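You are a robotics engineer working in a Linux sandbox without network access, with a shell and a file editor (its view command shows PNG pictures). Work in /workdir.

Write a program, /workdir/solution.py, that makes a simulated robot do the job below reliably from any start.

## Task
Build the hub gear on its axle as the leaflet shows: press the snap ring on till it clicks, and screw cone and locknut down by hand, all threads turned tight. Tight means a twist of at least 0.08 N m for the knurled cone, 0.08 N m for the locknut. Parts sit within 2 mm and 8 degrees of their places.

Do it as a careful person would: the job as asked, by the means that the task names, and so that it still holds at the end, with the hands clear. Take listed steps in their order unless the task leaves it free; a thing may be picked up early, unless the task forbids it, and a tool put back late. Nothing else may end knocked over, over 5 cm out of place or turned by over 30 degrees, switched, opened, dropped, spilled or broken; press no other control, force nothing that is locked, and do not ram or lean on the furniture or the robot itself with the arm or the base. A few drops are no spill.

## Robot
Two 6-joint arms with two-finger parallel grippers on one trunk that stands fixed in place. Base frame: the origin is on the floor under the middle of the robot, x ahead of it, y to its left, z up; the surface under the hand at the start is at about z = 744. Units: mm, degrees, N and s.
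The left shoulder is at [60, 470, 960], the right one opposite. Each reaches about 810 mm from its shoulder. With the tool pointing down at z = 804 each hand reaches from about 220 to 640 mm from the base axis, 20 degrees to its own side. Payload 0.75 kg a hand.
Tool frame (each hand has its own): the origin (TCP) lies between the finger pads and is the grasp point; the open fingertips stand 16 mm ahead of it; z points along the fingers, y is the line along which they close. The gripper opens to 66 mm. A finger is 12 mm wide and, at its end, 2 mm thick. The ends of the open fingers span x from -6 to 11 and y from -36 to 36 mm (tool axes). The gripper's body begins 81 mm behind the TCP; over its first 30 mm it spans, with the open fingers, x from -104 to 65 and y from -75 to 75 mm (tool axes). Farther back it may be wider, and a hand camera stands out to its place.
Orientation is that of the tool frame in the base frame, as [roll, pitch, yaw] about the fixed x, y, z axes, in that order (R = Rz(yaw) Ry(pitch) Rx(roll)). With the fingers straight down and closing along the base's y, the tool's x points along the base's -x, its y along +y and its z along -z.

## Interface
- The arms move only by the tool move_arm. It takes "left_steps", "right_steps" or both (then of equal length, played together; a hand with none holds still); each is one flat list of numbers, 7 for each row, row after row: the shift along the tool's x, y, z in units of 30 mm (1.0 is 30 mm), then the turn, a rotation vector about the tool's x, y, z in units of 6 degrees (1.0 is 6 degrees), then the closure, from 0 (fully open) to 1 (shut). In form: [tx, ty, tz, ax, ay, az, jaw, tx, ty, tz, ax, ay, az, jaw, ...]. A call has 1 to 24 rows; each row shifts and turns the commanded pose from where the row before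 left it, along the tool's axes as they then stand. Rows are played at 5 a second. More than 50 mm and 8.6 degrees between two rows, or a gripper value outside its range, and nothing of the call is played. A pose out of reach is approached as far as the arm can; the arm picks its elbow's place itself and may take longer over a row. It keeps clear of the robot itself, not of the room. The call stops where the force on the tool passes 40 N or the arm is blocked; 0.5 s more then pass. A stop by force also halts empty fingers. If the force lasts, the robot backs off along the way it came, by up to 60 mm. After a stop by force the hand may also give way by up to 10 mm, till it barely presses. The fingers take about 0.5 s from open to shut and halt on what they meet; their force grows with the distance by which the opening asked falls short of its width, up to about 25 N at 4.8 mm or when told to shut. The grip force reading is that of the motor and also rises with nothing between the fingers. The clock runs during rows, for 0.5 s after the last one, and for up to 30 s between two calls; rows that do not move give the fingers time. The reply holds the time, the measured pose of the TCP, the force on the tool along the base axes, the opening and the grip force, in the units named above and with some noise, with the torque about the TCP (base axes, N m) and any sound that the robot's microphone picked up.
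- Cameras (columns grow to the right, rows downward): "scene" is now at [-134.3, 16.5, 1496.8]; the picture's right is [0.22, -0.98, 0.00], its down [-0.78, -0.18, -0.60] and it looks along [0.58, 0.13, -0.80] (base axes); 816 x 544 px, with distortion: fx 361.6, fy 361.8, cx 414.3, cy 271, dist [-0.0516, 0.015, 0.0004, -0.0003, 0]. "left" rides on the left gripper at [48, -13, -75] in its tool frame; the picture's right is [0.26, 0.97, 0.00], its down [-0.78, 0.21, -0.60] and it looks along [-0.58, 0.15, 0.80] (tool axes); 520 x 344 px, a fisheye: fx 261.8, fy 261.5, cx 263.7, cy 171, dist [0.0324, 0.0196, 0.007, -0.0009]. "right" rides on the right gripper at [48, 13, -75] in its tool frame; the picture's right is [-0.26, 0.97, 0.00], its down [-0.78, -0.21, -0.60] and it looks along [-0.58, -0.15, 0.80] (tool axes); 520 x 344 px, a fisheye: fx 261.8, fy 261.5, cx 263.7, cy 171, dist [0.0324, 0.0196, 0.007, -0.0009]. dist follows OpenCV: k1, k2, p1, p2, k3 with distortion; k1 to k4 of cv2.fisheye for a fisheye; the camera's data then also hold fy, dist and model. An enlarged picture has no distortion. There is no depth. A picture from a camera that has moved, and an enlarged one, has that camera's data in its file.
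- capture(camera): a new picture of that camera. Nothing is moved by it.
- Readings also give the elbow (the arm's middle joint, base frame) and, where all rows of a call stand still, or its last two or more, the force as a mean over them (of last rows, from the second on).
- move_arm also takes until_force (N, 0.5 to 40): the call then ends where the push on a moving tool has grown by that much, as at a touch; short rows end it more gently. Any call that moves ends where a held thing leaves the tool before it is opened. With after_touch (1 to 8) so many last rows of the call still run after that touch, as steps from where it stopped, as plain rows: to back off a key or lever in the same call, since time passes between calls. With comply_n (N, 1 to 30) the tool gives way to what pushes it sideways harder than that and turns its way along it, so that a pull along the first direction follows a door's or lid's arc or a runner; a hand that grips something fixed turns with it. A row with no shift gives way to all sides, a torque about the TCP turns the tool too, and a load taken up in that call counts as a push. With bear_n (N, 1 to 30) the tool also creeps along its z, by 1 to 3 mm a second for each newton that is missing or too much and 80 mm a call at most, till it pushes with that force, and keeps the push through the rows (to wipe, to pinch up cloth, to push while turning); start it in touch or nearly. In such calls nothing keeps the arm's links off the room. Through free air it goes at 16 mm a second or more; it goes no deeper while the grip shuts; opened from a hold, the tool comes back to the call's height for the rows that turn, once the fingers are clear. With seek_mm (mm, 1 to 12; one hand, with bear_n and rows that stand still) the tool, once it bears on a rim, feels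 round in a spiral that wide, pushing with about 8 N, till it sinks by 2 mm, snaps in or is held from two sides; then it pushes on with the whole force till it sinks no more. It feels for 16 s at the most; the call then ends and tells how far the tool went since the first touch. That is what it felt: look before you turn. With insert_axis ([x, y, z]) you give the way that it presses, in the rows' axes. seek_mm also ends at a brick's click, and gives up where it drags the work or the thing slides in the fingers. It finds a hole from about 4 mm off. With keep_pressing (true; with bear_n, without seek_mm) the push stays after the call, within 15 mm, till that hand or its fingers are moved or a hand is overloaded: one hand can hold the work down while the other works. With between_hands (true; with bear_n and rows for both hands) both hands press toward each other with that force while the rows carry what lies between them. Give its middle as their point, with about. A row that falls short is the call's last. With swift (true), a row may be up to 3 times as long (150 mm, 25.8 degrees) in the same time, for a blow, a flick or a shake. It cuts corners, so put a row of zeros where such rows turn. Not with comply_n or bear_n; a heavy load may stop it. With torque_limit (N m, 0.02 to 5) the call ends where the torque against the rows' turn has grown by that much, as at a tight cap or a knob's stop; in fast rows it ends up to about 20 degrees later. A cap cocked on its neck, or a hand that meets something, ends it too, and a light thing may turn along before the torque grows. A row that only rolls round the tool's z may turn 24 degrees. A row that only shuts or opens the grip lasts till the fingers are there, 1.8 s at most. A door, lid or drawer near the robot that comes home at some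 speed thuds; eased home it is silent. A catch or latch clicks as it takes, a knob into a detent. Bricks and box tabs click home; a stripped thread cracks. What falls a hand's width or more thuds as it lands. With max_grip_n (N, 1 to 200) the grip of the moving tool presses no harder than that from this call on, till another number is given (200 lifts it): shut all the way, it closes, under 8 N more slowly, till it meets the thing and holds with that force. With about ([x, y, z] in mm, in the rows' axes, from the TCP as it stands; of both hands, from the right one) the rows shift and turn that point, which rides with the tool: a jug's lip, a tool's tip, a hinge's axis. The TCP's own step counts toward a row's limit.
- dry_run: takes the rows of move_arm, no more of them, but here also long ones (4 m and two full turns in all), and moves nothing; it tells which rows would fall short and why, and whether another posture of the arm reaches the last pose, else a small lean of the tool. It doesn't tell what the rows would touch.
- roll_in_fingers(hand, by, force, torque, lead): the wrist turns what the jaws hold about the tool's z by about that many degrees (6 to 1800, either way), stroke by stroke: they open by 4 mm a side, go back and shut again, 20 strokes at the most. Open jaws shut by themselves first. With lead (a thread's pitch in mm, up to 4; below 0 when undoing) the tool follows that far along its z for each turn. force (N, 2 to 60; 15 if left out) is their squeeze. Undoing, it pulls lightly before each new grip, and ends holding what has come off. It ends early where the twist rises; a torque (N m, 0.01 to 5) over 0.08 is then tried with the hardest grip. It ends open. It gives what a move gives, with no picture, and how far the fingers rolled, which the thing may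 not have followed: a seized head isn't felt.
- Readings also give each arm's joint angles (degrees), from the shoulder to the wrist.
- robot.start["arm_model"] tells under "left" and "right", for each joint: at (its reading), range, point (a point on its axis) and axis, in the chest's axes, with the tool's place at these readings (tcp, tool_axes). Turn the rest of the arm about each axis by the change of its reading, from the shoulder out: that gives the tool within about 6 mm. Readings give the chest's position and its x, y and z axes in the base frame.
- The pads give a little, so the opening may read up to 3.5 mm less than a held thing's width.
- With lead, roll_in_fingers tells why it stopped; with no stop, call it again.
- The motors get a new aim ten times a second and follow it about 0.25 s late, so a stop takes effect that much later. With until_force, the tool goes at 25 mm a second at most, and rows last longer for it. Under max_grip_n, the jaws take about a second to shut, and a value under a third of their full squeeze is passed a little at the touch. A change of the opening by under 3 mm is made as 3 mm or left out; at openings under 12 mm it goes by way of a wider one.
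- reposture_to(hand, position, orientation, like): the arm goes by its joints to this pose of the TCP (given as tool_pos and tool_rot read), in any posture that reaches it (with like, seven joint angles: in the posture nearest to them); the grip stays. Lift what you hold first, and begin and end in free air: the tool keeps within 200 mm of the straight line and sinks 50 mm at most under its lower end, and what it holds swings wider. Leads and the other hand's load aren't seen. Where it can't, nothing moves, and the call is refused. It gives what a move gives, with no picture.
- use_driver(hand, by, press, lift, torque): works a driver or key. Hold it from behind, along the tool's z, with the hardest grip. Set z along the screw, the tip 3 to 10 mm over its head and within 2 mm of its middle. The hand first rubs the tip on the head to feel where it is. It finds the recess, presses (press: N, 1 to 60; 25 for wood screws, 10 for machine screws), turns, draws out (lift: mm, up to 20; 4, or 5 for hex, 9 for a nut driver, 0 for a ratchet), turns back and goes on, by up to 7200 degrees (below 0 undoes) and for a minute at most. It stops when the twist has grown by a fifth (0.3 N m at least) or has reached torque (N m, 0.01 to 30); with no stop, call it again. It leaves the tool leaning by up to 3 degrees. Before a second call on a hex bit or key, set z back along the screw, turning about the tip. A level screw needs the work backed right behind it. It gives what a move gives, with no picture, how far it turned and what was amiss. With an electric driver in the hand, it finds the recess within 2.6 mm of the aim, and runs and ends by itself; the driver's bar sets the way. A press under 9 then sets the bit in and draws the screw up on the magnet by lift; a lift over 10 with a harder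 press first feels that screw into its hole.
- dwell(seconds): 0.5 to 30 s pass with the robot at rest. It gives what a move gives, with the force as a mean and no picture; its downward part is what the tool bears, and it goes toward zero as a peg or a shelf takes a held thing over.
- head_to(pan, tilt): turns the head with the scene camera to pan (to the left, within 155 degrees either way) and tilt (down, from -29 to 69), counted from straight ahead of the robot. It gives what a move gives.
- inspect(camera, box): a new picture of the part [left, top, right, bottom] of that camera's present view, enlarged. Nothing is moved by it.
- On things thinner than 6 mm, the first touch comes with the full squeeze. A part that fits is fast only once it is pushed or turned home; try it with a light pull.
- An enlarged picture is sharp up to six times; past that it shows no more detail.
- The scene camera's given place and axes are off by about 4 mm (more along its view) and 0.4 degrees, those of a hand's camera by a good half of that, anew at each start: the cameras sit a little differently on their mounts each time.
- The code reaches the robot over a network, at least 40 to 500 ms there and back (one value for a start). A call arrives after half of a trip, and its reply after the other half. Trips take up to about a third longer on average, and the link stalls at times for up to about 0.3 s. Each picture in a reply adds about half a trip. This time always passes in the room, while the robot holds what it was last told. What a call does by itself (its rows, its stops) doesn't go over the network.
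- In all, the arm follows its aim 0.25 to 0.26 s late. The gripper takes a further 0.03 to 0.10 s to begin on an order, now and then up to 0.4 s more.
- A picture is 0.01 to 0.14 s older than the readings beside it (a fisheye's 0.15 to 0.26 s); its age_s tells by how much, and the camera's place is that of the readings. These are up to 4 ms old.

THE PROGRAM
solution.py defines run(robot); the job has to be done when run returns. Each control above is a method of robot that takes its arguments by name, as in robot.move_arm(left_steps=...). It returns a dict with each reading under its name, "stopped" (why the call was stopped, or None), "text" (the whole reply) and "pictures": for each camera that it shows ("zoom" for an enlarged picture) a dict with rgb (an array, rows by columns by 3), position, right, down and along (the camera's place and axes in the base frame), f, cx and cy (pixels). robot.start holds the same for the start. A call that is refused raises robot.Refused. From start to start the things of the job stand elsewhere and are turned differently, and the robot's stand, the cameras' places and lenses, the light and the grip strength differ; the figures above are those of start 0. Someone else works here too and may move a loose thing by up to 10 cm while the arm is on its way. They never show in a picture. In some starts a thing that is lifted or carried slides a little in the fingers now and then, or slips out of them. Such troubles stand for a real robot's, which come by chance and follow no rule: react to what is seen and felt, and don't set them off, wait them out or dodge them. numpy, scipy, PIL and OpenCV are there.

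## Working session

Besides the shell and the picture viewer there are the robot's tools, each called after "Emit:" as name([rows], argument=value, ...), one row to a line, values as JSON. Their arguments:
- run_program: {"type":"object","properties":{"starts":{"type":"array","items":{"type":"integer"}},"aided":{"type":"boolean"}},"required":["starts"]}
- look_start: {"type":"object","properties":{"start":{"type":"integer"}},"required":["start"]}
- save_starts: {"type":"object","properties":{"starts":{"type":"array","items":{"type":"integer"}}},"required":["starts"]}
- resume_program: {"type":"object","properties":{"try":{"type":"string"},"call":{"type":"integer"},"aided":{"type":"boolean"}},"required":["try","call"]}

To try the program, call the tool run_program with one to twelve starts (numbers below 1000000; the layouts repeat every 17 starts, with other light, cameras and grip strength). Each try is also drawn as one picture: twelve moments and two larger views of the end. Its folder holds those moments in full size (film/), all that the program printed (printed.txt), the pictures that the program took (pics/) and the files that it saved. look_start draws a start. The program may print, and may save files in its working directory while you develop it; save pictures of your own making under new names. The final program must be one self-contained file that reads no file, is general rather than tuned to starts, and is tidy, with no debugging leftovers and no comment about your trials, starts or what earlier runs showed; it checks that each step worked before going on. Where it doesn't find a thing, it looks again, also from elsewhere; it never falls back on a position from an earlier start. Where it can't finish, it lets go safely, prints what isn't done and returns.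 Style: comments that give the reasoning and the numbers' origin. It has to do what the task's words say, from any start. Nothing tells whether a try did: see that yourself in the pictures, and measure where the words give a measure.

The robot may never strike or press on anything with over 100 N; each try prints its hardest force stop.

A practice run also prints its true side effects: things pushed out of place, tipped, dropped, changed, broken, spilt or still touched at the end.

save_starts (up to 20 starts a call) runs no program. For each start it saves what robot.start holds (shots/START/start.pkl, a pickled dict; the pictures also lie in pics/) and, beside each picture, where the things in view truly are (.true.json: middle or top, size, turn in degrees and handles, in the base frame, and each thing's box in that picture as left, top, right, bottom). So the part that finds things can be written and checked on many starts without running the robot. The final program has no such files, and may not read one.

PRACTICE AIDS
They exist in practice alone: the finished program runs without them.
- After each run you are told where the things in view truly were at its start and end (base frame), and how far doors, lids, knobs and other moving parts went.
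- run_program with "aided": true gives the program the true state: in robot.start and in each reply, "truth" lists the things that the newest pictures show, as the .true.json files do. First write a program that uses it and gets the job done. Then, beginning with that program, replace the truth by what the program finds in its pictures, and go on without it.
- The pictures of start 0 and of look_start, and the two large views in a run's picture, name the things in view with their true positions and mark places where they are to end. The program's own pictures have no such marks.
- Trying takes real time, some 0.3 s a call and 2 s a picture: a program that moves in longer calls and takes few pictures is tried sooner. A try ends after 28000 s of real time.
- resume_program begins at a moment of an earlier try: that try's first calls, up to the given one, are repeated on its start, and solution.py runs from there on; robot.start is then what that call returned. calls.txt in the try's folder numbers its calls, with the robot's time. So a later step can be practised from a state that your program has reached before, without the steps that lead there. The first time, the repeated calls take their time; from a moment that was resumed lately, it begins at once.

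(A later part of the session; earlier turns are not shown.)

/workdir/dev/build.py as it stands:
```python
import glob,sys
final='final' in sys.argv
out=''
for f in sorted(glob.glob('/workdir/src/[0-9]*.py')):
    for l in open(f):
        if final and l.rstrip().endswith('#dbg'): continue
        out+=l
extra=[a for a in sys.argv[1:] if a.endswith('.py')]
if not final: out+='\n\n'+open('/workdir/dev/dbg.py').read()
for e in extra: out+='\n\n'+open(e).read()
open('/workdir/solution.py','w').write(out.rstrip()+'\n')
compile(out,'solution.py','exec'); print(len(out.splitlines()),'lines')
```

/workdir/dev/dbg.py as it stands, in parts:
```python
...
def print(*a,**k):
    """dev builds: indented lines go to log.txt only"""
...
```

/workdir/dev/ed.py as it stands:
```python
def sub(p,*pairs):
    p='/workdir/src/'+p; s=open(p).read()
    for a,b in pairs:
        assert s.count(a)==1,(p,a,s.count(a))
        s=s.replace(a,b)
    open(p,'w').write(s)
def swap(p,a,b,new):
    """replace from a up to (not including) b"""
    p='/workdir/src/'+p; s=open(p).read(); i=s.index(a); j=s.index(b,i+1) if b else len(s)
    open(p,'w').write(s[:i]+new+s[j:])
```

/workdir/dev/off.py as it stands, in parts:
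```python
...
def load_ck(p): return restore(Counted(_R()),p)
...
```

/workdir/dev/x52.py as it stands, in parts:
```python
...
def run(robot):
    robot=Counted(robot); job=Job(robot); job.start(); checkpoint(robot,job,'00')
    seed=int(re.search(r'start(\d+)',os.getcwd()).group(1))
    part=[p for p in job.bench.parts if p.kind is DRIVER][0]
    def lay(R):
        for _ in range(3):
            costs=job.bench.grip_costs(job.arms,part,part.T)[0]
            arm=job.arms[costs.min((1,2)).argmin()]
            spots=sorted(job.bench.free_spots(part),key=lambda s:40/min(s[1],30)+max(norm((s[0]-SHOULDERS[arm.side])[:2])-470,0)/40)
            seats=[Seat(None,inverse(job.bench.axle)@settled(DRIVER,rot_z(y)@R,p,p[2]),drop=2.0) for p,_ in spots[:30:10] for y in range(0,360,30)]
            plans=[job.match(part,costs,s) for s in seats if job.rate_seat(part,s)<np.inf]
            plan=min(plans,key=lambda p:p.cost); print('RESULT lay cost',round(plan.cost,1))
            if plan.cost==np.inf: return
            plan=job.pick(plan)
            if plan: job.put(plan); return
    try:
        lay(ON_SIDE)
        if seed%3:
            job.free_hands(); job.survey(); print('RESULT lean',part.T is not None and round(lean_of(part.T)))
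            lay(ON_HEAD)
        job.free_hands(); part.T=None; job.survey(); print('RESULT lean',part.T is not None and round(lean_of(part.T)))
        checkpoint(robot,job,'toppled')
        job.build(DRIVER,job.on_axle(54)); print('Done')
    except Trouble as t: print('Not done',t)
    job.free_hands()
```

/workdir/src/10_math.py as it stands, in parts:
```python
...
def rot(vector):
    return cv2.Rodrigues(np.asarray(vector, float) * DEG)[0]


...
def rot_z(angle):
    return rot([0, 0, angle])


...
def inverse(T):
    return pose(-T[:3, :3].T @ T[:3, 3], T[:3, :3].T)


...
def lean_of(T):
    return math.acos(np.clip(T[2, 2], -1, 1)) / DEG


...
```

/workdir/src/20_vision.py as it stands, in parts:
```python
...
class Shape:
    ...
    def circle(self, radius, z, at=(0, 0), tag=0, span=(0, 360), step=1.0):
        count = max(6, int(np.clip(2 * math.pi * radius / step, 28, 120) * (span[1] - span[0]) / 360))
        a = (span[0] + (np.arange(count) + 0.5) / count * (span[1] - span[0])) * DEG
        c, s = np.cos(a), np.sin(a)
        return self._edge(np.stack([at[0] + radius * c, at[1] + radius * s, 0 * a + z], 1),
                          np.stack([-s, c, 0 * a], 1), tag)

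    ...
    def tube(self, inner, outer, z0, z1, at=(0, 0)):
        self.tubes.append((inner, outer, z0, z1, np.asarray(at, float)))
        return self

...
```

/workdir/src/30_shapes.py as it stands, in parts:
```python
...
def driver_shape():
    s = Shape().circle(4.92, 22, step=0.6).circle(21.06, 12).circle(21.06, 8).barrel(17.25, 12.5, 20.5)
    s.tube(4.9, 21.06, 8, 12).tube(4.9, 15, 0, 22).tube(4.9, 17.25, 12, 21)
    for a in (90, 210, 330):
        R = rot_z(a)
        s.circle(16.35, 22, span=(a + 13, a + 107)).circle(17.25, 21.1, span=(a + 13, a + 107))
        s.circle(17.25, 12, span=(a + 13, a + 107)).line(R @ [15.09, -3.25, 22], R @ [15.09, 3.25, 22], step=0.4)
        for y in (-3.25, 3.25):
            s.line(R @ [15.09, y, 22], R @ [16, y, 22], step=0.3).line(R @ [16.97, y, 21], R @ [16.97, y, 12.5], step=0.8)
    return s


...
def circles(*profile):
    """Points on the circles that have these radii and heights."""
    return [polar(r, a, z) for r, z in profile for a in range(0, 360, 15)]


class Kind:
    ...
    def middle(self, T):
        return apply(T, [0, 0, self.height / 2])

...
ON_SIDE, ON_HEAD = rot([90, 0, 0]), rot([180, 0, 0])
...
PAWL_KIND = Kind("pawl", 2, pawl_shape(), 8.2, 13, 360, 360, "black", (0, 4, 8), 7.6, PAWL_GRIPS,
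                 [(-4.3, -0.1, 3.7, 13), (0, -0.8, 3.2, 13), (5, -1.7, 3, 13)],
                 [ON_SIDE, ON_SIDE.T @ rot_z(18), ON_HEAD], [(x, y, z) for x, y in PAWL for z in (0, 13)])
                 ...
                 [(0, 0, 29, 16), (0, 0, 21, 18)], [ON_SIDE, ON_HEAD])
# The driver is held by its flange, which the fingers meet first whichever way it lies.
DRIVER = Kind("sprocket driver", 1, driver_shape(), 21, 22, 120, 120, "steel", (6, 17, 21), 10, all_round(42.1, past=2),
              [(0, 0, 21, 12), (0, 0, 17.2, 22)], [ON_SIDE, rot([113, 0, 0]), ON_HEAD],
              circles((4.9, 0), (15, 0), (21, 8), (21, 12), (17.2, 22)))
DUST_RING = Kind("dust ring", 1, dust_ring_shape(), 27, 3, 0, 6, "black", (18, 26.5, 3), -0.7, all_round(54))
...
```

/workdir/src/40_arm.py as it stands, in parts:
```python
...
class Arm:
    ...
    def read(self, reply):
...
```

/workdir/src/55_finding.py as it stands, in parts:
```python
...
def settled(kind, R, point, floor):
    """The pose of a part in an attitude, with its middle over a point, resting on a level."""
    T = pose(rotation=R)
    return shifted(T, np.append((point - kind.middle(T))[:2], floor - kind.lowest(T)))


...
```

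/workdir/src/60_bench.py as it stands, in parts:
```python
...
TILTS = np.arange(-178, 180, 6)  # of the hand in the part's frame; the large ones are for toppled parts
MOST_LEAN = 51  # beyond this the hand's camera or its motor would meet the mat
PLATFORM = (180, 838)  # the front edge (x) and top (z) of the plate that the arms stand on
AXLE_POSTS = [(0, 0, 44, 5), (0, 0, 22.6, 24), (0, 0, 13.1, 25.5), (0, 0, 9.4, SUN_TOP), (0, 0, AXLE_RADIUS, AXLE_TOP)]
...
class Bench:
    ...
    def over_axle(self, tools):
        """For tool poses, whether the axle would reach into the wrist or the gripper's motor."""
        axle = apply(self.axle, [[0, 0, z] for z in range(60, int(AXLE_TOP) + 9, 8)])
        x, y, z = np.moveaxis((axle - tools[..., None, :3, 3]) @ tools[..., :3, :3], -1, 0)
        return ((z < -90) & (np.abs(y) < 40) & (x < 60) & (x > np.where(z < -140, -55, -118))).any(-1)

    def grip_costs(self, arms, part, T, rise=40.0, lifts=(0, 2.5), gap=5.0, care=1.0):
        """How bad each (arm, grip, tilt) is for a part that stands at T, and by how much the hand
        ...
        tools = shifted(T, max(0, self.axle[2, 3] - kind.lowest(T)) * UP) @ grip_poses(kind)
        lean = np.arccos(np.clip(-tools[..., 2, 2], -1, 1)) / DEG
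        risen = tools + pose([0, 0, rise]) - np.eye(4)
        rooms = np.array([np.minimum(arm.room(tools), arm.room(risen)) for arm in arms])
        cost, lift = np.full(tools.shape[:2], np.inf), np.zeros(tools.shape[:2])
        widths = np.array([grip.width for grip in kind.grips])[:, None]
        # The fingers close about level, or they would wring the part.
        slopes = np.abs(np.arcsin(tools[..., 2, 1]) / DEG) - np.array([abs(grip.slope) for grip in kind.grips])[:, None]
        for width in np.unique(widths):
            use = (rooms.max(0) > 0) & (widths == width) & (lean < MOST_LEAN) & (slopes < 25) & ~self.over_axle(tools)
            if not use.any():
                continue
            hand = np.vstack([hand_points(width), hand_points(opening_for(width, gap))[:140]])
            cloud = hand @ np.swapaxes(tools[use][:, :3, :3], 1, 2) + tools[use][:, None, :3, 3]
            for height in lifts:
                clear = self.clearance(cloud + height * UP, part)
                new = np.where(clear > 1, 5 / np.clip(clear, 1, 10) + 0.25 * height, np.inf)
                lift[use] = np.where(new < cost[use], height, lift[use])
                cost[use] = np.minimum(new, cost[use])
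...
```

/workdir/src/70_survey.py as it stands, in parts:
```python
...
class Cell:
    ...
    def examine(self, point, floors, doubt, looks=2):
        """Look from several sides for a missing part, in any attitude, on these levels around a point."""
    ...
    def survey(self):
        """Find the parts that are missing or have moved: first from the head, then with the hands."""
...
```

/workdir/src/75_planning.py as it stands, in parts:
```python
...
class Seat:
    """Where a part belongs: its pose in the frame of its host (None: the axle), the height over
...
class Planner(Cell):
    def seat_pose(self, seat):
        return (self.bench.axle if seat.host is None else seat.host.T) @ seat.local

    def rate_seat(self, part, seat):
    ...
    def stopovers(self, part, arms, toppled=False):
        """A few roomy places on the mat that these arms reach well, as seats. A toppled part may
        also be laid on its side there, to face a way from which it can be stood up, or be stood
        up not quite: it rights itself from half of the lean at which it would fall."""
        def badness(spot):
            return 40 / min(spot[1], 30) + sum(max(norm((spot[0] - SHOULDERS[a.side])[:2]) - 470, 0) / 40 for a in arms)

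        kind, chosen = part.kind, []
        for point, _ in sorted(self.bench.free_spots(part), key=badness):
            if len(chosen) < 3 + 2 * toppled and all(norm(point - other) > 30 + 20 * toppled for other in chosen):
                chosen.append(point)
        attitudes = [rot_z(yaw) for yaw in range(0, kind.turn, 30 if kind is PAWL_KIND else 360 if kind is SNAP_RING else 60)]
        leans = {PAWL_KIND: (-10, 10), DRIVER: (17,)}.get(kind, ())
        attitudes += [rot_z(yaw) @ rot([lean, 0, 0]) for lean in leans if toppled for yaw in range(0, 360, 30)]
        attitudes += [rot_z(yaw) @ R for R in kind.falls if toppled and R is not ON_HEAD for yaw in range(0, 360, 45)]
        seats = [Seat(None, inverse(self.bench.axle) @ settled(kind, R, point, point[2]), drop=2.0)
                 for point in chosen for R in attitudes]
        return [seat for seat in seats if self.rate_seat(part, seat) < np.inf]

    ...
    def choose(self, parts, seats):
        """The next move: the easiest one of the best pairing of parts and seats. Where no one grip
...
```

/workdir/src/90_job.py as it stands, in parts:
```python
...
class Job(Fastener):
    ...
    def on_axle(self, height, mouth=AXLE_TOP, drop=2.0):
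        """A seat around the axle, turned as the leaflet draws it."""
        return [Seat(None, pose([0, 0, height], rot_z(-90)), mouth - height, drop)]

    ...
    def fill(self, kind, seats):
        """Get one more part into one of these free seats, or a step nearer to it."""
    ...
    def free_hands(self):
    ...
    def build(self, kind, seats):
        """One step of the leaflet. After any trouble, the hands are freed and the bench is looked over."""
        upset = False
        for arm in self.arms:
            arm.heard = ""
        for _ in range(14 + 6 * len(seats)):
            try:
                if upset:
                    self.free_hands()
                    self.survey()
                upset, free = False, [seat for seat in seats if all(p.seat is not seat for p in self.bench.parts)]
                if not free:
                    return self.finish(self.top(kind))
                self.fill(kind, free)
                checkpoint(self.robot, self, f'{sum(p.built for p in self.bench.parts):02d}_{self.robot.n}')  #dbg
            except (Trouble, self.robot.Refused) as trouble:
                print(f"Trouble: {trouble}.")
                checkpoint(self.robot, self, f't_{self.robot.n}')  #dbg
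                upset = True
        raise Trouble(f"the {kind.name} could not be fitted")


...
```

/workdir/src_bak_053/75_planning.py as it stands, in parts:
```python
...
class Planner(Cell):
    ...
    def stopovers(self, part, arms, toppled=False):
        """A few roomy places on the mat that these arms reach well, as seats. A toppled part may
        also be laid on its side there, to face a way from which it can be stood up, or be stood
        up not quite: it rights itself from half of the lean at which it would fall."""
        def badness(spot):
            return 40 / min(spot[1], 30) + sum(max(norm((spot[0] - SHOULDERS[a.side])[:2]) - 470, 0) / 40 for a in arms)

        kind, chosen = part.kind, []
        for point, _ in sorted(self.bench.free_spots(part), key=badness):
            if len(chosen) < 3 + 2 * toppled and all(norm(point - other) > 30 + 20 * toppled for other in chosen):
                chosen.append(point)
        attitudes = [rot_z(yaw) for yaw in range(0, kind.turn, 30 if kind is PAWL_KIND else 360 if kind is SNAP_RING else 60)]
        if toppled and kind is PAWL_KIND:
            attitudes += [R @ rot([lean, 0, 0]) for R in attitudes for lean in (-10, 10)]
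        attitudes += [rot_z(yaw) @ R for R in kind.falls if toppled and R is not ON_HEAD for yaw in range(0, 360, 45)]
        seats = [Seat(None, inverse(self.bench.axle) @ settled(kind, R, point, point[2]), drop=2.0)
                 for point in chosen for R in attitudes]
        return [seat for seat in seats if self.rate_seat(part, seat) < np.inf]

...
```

View /tmp/m.png

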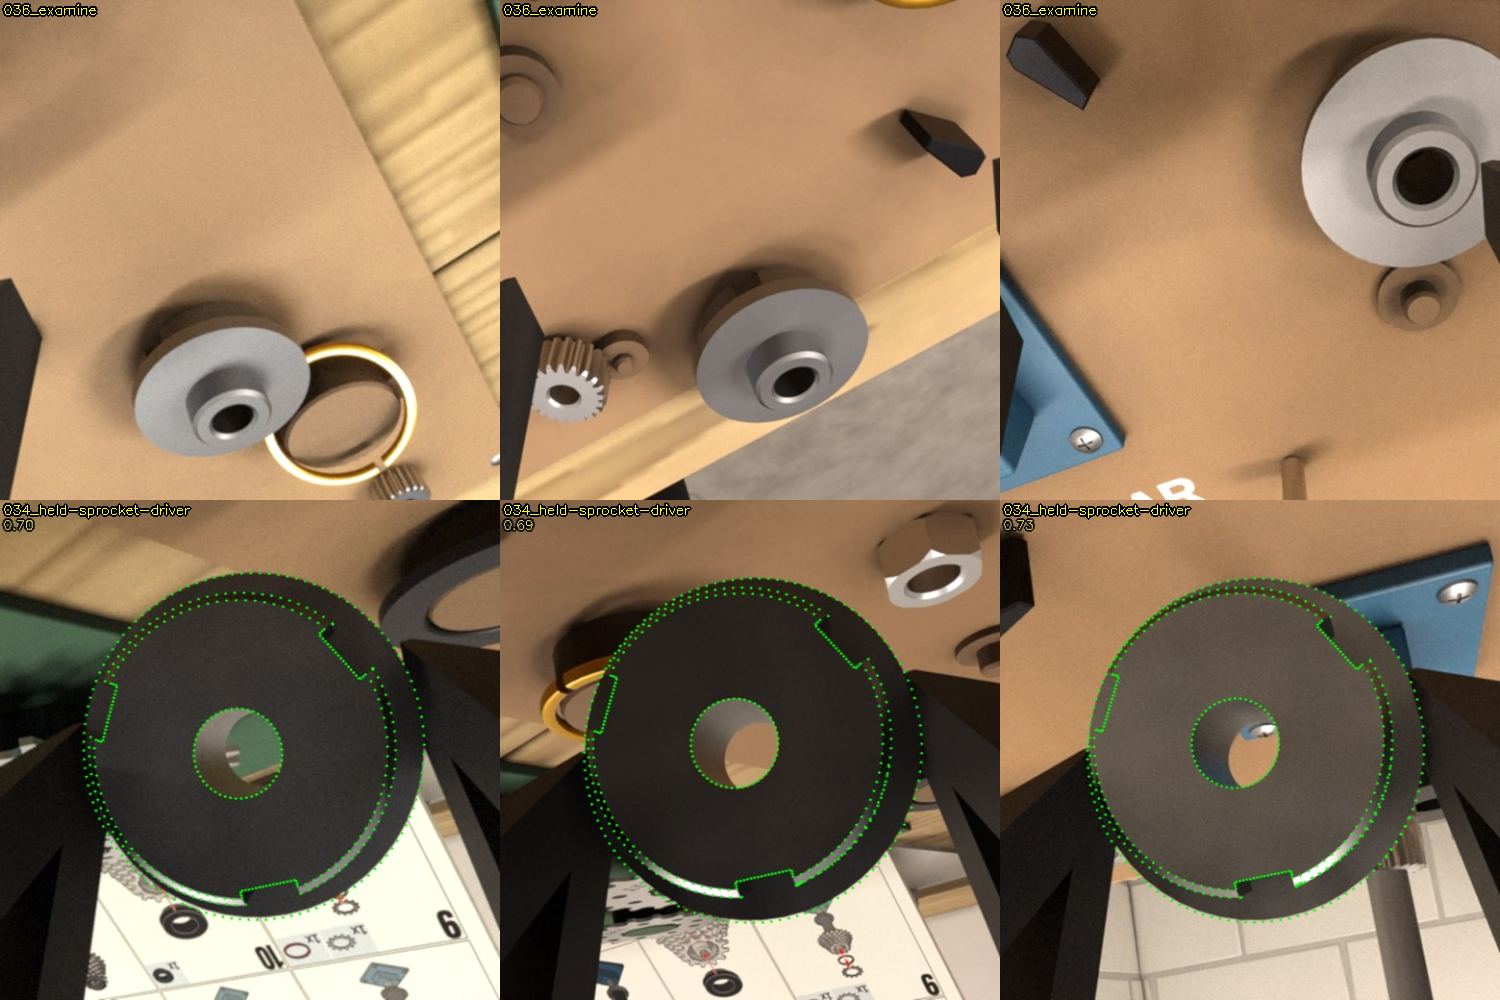

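```bash
cd /workdir; cat > /tmp/e.py <<'EOF'
exec(open('/workdir/dev/ed.py').read())
sub('30_shapes.py',
('''    s.tube(4.9, 21.06, 8, 12).tube(4.9, 15, 0, 22).tube(4.9, 17.25, 12, 21)
''','''    s.circle(9.1, 0.8).circle(4.92, 0.6).tube(4.9, 9.1, 0.8, 8).tube(4.9, 21.06, 8, 12).tube(4.9, 15, 12, 22).tube(4.9, 17.25, 12, 21)
'''),
('''# The driver is held by its flange, which the fingers meet first whichever way it lies.
''','''# The driver is held by its flange, which the fingers meet first whichever way up it is. It does
# not stay on its side: from a lean of up to 73 degrees it falls upright, from more onto its head.
'''),
('''[ON_SIDE, rot([113, 0, 0]), ON_HEAD],
              circles((4.9, 0), (15, 0), (21, 8), (21, 12), (17.2, 22)))''','''[rot([71, 0, 0]), ON_HEAD],
              circles((4.9, 0), (9.1, 0), (21, 8), (21, 12), (17.2, 22)))'''))
sub('75_planning.py',
('''        leans = {PAWL_KIND: (-10, 10), DRIVER: (17,)}.get(kind, ())
        attitudes += [rot_z(yaw) @ rot([lean, 0, 0]) for lean in leans if toppled for yaw in range(0, 360, 30)]
''','''        if toppled and kind is PAWL_KIND:
            attitudes += [R @ rot([lean, 0, 0]) for R in attitudes for lean in (-10, 10)]
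'''))
sub('60_bench.py',
('''MOST_LEAN = 51  # beyond this the hand's camera or its motor would meet the mat
''','''MOST_LEAN = 51  # beyond this the hand's camera or its motor would meet the mat, but for a tall part
'''),
('''        for width in np.unique(widths):
            use = (rooms.max(0) > 0) & (widths == width) & (lean < MOST_LEAN) & (slopes < 25) & ~self.over_axle(tools)
''','''        steep = lean < MOST_LEAN + 10 * (kind is DRIVER and lean_of(T) > 45)
        for width in np.unique(widths):
            use = (rooms.max(0) > 0) & (widths == width) & steep & (slopes < 25) & ~self.over_axle(tools)
'''))
sub('90_job.py',
('''                upset = True
''','''                upset = True
                if time.time() - BEGAN > 5400: print('Not done: out of real time'); raise SystemError  #dbg
'''))
EOF
python3 /tmp/e.py; echo "BEGAN=time.time()" >> dev/dbg.py; python3 dev/build.py; cat dev/off.py | head -30
cat > dev/h4.py <<'EOF'
exec(open('/workdir/dev/off.py').read())
for s in (60,1,2,3,4,5):
    job=load_ck(f'/workdir/runs/054_start{s}/ck/toppled.pkl')
    part=[p for p in job.bench.parts if p.kind is DRIVER][0]
    seat=job.on_axle(76)[0]; job.rate_seat(part,seat); t=time.time()
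    costs=job.bench.grip_costs(job.arms,part,part.T)[0]
    print(s,'tilts',TILTS[costs.min((0,1))<np.inf],'lean',lean_of(part.T))
    try:
        p=job.choose([part],[seat]); print(s,p.cost,p.arm.side,p.tilt,p.lift,lean_of(job.seat_pose(p.seat)),time.time()-t)
    except Trouble as e: print(s,e)
EOF
python3 dev/h4.py
```

```text
2523 lines
exec(open('/workdir/dev/core.py').read())
class _R: start={}; Refused=Exception
def load_ck(p): return restore(Counted(_R()),p)
def mkjob(axle,things,start=7):
    """things: (kind name, middle, R or yaw, built)"""
    r=_R(); r.start=pickle.load(open(f'/workdir/shots/{start}/start.pkl','rb')); job=Job(Counted(r)); job.bench=Bench(pose(axle))
    for name,m,R,built in things:
        p=next(p for p in job.bench.parts if p.kind.name==name and p.T is None)
        R=rot_z(R) if np.isscalar(R) else R
        p.T=pose(np.array(m,float)-R@[0,0,p.kind.height/2],R)
        if built: p.seat=Seat(None,inverse(job.bench.axle)@p.T)
    return job
60 tilts [-178 -172 -166 -160 -154 -148 -142 -136 -130 -124  134  140  146  152  158  164  170  176] lean 179.92171575640347
  choose sprocket driver direct inf pick 0.8 seat 0.8 lean 180
60 no hand can take the sprocket driver to its place
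1 tilts [-178 -172 -166 -160 -154 -148 -142 -136 -130 -124  134  140  146  152  158  164  170  176] lean 179.14539802825254
  choose sprocket driver direct inf pick 0.8 seat 1.1 lean 179
1 no hand can take the sprocket driver to its place
2 tilts [-178 -172 -166 -160 -154 -148 -142 -136 -130 -124  134  140  146  152  158  164  170  176] lean 179.5519716802568
  choose sprocket driver direct inf pick 0.7 seat 1.1 lean 180
2 no hand can take the sprocket driver to its place
3 tilts [-178 -172 -166 -160 -154 -148 -142 -136 -130 -124  134  140  146  152  158  164  170  176] lean 179.14248442463088
  choose sprocket driver direct inf pick 0.8 seat 1.1 lean 179
3 no hand can take the sprocket driver to its place
4 tilts [-178 -172 -166 -160 -154 -148 -142 -136 -130 -124  134  140  146  152  158  164  170  176] lean 179.9539282720354
  choose sprocket driver direct inf pick 0.8 seat 0.9 lean 180
4 no hand can take the sprocket driver to its place
5 tilts [-178 -172 -166 -160 -154 -148 -142 -136 -130 -124  134  140  146  152  158  164  170  176] lean 179.61844095040783
  choose sprocket driver direct inf pick 0.8 seat 1.1 lean 180
5 no hand can take the sprocket driver to its place
```

```bash
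cd /workdir; cat > /tmp/e.py <<'EOF'
exec(open('/workdir/dev/ed.py').read())
sub('75_planning.py',
('''        seats = [Seat(None, inverse(self.bench.axle) @ settled(kind, R, point, point[2]), drop=2.0)
                 for point in chosen for R in attitudes]
''','''        # To turn the driver over, the hand leans so far that it has to stay 6 mm higher.
        seats = [Seat(None, inverse(self.bench.axle) @ settled(kind, R, point, point[2] + 6 * (kind is DRIVER and R[2, 2] < 0.9)),
                      drop=2.0) for point in chosen for R in attitudes]
'''))
EOF
python3 /tmp/e.py; python3 dev/build.py; python3 dev/h4.py | grep -v tilts
```

```text
2524 lines
  choose sprocket driver direct inf pick 0.8 seat 0.8 lean 180
60 12.136900474839468 right -124 2.0 71.0 26.94654870033264
  choose sprocket driver direct inf pick 0.8 seat 1.1 lean 179
1 no hand can take the sprocket driver to its place
  choose sprocket driver direct inf pick 0.7 seat 1.1 lean 180
2 no hand can take the sprocket driver to its place
  choose sprocket driver direct inf pick 0.8 seat 1.1 lean 179
3 14.400032677417116 right -124 2.0 71.0 24.140424489974976
  choose sprocket driver direct inf pick 0.8 seat 0.9 lean 180
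4 13.02905767754177 right -124 2.0 71.0 20.75752329826355
  choose sprocket driver direct inf pick 0.8 seat 1.1 lean 180
5 no hand can take the sprocket driver to its place
```

```bash
cd /workdir; sed -i 's/point\[2\] + 6 \* (kind is DRIVER/point[2] + 10 * (kind is DRIVER/; s/it has to stay 6 mm higher/it has to let go 10 mm over the mat/' src/75_planning.py; python3 dev/build.py; python3 dev/h4.py | grep -v -E "tilts|choose"; python3 - <<'EOF'
s=open('/workdir/dev/x52.py').read()
i=s.index('    try:\n        lay(ON_SIDE)')
s=s[:i]+'''    def refind(doubt):
        place=DRIVER.middle(part.T)+ahead*part.T[:3,2]; part.T=None
        job.examine(place,job.bench.axle[2,3]+np.array([0.]),doubt)
        print('RESULT lean',part.T is not None and round(lean_of(part.T)))
    try:
        lay(rot([85,0,0])); ahead=22; refind(25)
        if part.T is None: job.free_hands(); job.survey()
        seats=job.on_axle(54)
        job.fill(DRIVER,seats); print('RESULT laid',round(lean_of(part.T)))
        job.build(DRIVER,seats); print('Done')
    except Trouble as t: print('Not done',t)
    job.free_hands()
BEGAN-=4500
'''
open('/workdir/dev/x54.py','w').write(s)
EOF
python3 dev/build.py dev/x54.py
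```

```text
2524 lines
60 9.502814988351428 right -124 0.0 71.0 30.56842875480652
1 no hand can take the sprocket driver to its place
2 no hand can take the sprocket driver to its place
3 11.768176151275494 right -124 0.0 71.0 16.103389501571655
4 10.403282884560365 right -124 0.0 71.0 20.14290142059326
5 no hand can take the sprocket driver to its place
2555 lines
```

```bash
cd /workdir; sed -i 's/\[rot(\[71, 0, 0\]), ON_HEAD\],/[rot([71, 0, 0]) @ rot_z(a) for a in (0, 40, 80)] + [ON_HEAD],/' src/30_shapes.py; python3 dev/build.py; timeout 550 python3 dev/h4.py | grep -v -E "tilts|choose"; python3 dev/build.py dev/x54.py
```

```text
2524 lines
60 9.502814988351428 right -124 0.0 71.0 38.94156885147095
1 no hand can take the sprocket driver to its place
2 9.412544835568077 right -124 1.0 71.0 49.28226637840271
3 9.99886737789543 right -124 1.0 71.0 44.80360388755798
4 10.011977579581679 right -124 1.0 71.0 47.74693560600281
5 9.783560570168483 right -124 1.0 71.0 49.38745999336243
2555 lines
```

Emit:
run_program(starts=[60,2,3,5])

```text
start 60: the program ran to its end; ended at 348 s after 139 calls; force stops 0; side effects: none; picture: runs/056_start60/film.png
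truly, at the start (base frame, mm): ball cage middle [385.0, 38.0, 753.0], turned -90.0 degrees; ball cage middle [385.0, -25.0, 753.0], turned -90.0 degrees; planet carrier middle [460.0, -12.0, 753.0], turned -90.0 degrees; planet pin middle [413.0, -161.0, 754.0], turned 153.0 degrees; planet gear middle [333.0, -64.0, 749.0], turned -104.0 degrees; planet pin middle [438.0, -180.0, 754.0], turned -46.0 degrees; planet gear middle [333.0, -152.0, 751.0], turned -98.0 degrees; planet pin middle [446.0, 41.0, 754.0], turned 59.0 degrees; planet gear middle [322.0, -198.0, 753.0], turned -90.0 degrees; gear ring middle [545.0, -27.0, 755.0], turned 96.0 degrees; pawl middle [332.0, -282.0, 750.0], turned -100.0 degrees; pawl middle [524.0, -210.0, 750.0], turned 126.0 degrees; bronze clutch middle [385.0, -88.0, 754.0], turned -90.0 degrees; ball ring middle [580.0, -109.0, 753.0], turned -1.0 degrees; sprocket driver middle [447.0, -250.0, 756.0], turned -93.0 degrees; dust ring middle [542.0, -295.0, 753.0], turned -90.0 degrees
truly, at the end (base frame, mm): ball cage middle [385.0, 38.0, 753.0], turned -90.0 degrees; ball cage middle [385.0, -25.0, 753.0], turned -90.0 degrees; planet carrier middle [460.0, -12.0, 753.0], turned -90.0 degrees; planet pin middle [413.0, -161.0, 754.0], turned 153.0 degrees; planet gear middle [333.0, -64.0, 749.0], turned -104.0 degrees; planet pin middle [438.0, -180.0, 754.0], turned -46.0 degrees; planet gear middle [333.0, -152.0, 751.0], turned -98.0 degrees; planet pin middle [446.0, 41.0, 754.0], turned 59.0 degrees; planet gear middle [322.0, -198.0, 753.0], turned -90.0 degrees; gear ring middle [545.0, -27.0, 755.0], turned 96.0 degrees; pawl middle [332.0, -282.0, 750.0], turned -100.0 degrees; pawl middle [524.0, -210.0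, 750.0], turned 126.0 degrees; bronze clutch middle [385.0, -88.0, 754.0], turned -90.0 degrees; ball ring middle [580.0, -109.0, 753.0], turned -1.0 degrees; sprocket driver middle [453.0, -276.0, 755.0], turned -122.0 degrees; dust ring middle [542.0, -295.0, 753.0], turned -90.0 degrees
RESULT lay cost 5.9
RESULT lean 180
Not done no hand can take the sprocket driver to its place

start 2: the program ran to its end; ended at 552 s after 239 calls; force stops 0; side effects: none; picture: runs/056_start2/film.png
truly, at the start (base frame, mm): ball cage middle [362.0, 82.0, 750.0], turned -82.0 degrees; ball cage middle [385.0, 25.0, 753.0], turned -90.0 degrees; planet carrier middle [460.0, 38.0, 753.0], turned -90.0 degrees; planet pin middle [402.0, -127.0, 754.0], turned -14.0 degrees; planet gear middle [332.0, -55.0, 751.0], turned -113.0 degrees; planet pin middle [426.0, -94.0, 754.0], turned -158.0 degrees; planet gear middle [322.0, -98.0, 753.0], turned -90.0 degrees; planet pin middle [479.0, -157.0, 754.0], turned 69.0 degrees; planet gear middle [328.0, -238.0, 749.0], turned -94.0 degrees; gear ring middle [561.0, 106.0, 755.0], turned 176.0 degrees; pawl middle [449.0, -155.0, 750.0], turned 59.0 degrees; bronze clutch middle [385.0, -38.0, 754.0], turned -90.0 degrees; ball ring middle [548.0, -44.0, 753.0], turned -87.0 degrees; sprocket driver middle [442.0, -216.0, 755.0], turned -90.0 degrees; dust ring middle [542.0, -245.0, 753.0], turned -90.0 degrees; three-lug sprocket middle [588.0, -150.0, 755.0], turned -90.0 degrees
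truly, at the end (base frame, mm): ball cage middle [362.0, 82.0, 750.0], turned -82.0 degrees; ball cage middle [385.0, 25.0, 753.0], turned -90.0 degrees; planet carrier middle [460.0, 38.0, 753.0], turned -90.0 degrees; planet pin middle [402.0, -127.0, 754.0], turned -14.0 degrees; planet gear middle [332.0, -55.0, 751.0], turned -113.0 degrees; planet pin middle [426.0, -94.0, 754.0], turned -158.0 degrees; planet gear middle [322.0, -98.0, 753.0], turned -90.0 degrees; planet pin middle [479.0, -157.0, 754.0], turned 69.0 degrees; planet gear middle [328.0, -238.0, 749.0], turned -94.0 degrees; gear ring middle [561.0, 106.0, 755.0], turned 176.0 degrees; pawl middle [449.0, -155.0, 750.0], turned 59.0 degrees; bronze clutch middle [385.0, -38.0, 754.0], turned -90.0 degrees; ball ring middle [548.0, -44.0, 753.0], turned -87.0 degrees; sprocket driver middle [482.0, -80.0, 810.0], turned -90.0 degrees; dust ring middle [542.0, -245.0, 753.0], turned -90.0 degrees; three-lug sprocket middle [588.0, -150.0, 755.0], turned -90.0 degrees
RESULT lay cost 6.4
RESULT lean 179
RESULT laid 71
T: the sprocket driver is not where it was.
Done

start 3: the program ran to its end; ended at 469 s after 233 calls; force stops 0; side effects: none; picture: runs/056_start3/film.png
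truly, at the start (base frame, mm): ball cage middle [435.0, 38.0, 753.0], turned -90.0 degrees; ball cage middle [435.0, -25.0, 753.0], turned -90.0 degrees; planet carrier middle [510.0, -12.0, 753.0], turned -90.0 degrees; planet gear middle [381.0, -60.0, 749.0], turned -104.0 degrees; planet gear middle [405.0, -120.0, 749.0], turned -87.0 degrees; planet pin middle [513.0, -278.0, 754.0], turned 53.0 degrees; planet gear middle [377.0, -186.0, 751.0], turned -97.0 degrees; gear ring middle [617.0, 31.0, 755.0], turned -104.0 degrees; pawl middle [384.0, -280.0, 750.0], turned 45.0 degrees; bronze clutch middle [450.0, -74.0, 750.0], turned -101.0 degrees; ball ring middle [638.0, -114.0, 753.0], turned -115.0 degrees; sprocket driver middle [511.0, -221.0, 755.0], turned -54.0 degrees; dust ring middle [592.0, -295.0, 753.0], turned -90.0 degrees; three-lug sprocket middle [638.0, -200.0, 755.0], turned -90.0 degrees; snap ring middle [435.0, -290.0, 755.0], turned -90.0 degrees; knurled cone middle [458.0, -138.0, 748.0], turned -108.0 degrees
truly, at the end (base frame, mm): ball cage middle [435.0, 38.0, 753.0], turned -90.0 degrees; ball cage middle [435.0, -25.0, 753.0], turned -90.0 degrees; planet carrier middle [510.0, -12.0, 753.0], turned -90.0 degrees; planet gear middle [381.0, -60.0, 749.0], turned -104.0 degrees; planet gear middle [405.0, -120.0, 749.0], turned -87.0 degrees; planet pin middle [513.0, -278.0, 754.0], turned 53.0 degrees; planet gear middle [377.0, -186.0, 751.0], turned -97.0 degrees; gear ring middle [617.0, 31.0, 755.0], turned -104.0 degrees; pawl middle [559.0, -74.0, 750.0], turned -154.0 degrees; pawl middle [384.0, -280.0, 750.0], turned 45.0 degrees; bronze clutch middle [450.0, -74.0, 750.0], turned -101.0 degrees; ball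 ring middle [638.0, -114.0, 753.0], turned -115.0 degrees; sprocket driver middle [532.0, -130.0, 810.0], turned -90.0 degrees; dust ring middle [592.0, -295.0, 753.0], turned -90.0 degrees; three-lug sprocket middle [638.0, -200.0, 755.0], turned -90.0 degrees; snap ring middle [435.0, -290.0, 755.0], turned -90.0 degrees
RESULT lay cost 5.4
RESULT lean 180
RESULT laid 71
T: the sprocket driver is not where it was.
Done

start 5: the program ran to its end; ended at 552 s after 248 calls; force stops 0; side effects: none; picture: runs/056_start5/film.png
truly, at the start (base frame, mm): ball cage middle [385.0, 88.0, 753.0], turned -90.0 degrees; ball cage middle [341.0, 28.0, 747.0], turned -87.0 degrees; planet carrier middle [460.0, 37.0, 753.0], turned -96.0 degrees; planet gear middle [323.0, -36.0, 751.0], turned -94.0 degrees; planet pin middle [424.0, -147.0, 754.0], turned -28.0 degrees; planet gear middle [345.0, -183.0, 749.0], turned -96.0 degrees; planet gear middle [322.0, -148.0, 753.0], turned -90.0 degrees; gear ring middle [541.0, 84.0, 755.0], turned -99.0 degrees; pawl middle [477.0, -233.0, 750.0], turned 79.0 degrees; pawl middle [536.0, -148.0, 750.0], turned -147.0 degrees; bronze clutch middle [377.0, -20.0, 752.0], turned -86.0 degrees; ball ring middle [587.0, -9.0, 753.0], turned 23.0 degrees; sprocket driver middle [477.0, -159.0, 755.0], turned -102.0 degrees; dust ring middle [542.0, -245.0, 753.0], turned -90.0 degrees; three-lug sprocket middle [588.0, -150.0, 755.0], turned -90.0 degrees; snap ring middle [385.0, -240.0, 755.0], turned -90.0 degrees
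truly, at the end (base frame, mm): ball cage middle [385.0, 88.0, 753.0], turned -90.0 degrees; ball cage middle [341.0, 28.0, 747.0], turned -87.0 degrees; planet carrier middle [460.0, 37.0, 753.0], turned -96.0 degrees; planet gear middle [323.0, -36.0, 751.0], turned -94.0 degrees; planet pin middle [424.0, -147.0, 754.0], turned -28.0 degrees; planet gear middle [345.0, -183.0, 749.0], turned -96.0 degrees; planet pin middle [450.0, 90.0, 754.0], turned -145.0 degrees; planet gear middle [322.0, -148.0, 753.0], turned -90.0 degrees; gear ring middle [541.0, 84.0, 755.0], turned -99.0 degrees; pawl middle [477.0, -233.0, 750.0], turned 79.0 degrees; bronze clutch middle [377.0, -20.0, 752.0], turned -86.0 degrees; ball ring middle [587.0, -9.0, 753.0], turned 23.0 degrees; sprocket driver middle [482.0, -80.0, 810.0], turned 151.0 degrees; dust ring middle [542.0, -245.0, 753.0], turned -90.0 degrees; three-lug sprocket middle [588.0, -150.0, 755.0], turned -90.0 degrees; snap ring middle [385.0, -240.0, 755.0], turned -90.0 degrees
RESULT lay cost 7.0
RESULT lean 180
RESULT laid 71
T: the sprocket driver is not where it was.
Done
```

```bash
cd /workdir; cp -r src src_bak_057; python3 dev/build.py; wc -l solution.py src/*; python3 -c "import ast;ast.parse(open('solution.py').read())"; ls dev
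```

```text
2524 lines
  2524 solution.py
    94 src/10_math.py
   318 src/20_vision.py
   254 src/30_shapes.py
   299 src/40_arm.py
   101 src/50_calibration.py
   291 src/55_finding.py
   168 src/60_bench.py
   246 src/70_survey.py
   125 src/75_planning.py
   281 src/80_handling.py
   131 src/85_fastening.py
   135 src/90_job.py
  4967 total
__pycache__
a1.py
a2.py
a3.py
a31.py
a32.py
a4.py
a5.py
a6.py
a7.py
a8.py
after.sh
b1.py
b2.py
b3.py
b4.py
b5.py
b6.py
b7.py
ba.py
build.py
c1.py
c2.py
c3.py
c4.py
c5.py
c6.py
core.py
dbg.py
ed.py
f1.pkl
f1.py
f20.py
f21.py
f22.py
f23.py
fits.py
g1.py
g2.py
g3.py
g4.py
g5.py
g6.py
h1.py
h2.py
h3.py
h4.py
kin.py
mont.py
mv.py
off.py
p1.pkl
p1.py
p10.py
p11.py
p12.py
p2.pkl
p2.py
p3.py
p4.py
p5.py
p6.pkl
p6.py
p7.py
p8.py
p9.py
pio.py
plot.py
s1.py
s2.py
s3.pkl
s3.py
s4.pkl
s4.py
s5.pkl
s5.py
s6.py
s7.py
s8.py
seq.py
sumry.py
truth.py
x1.py
x2.py
x3.py
x30.py
x31.py
x32.py
x33.py
x34.py
x4.py
x40.py
x41.py
x42.py
x43.py
x44.py
x45.py
x46.py
x47.py
x5.py
x50.py
x51.py
x52.py
x53.py
x54.py
x6.py
x7.py
x8.py
x9.py
```

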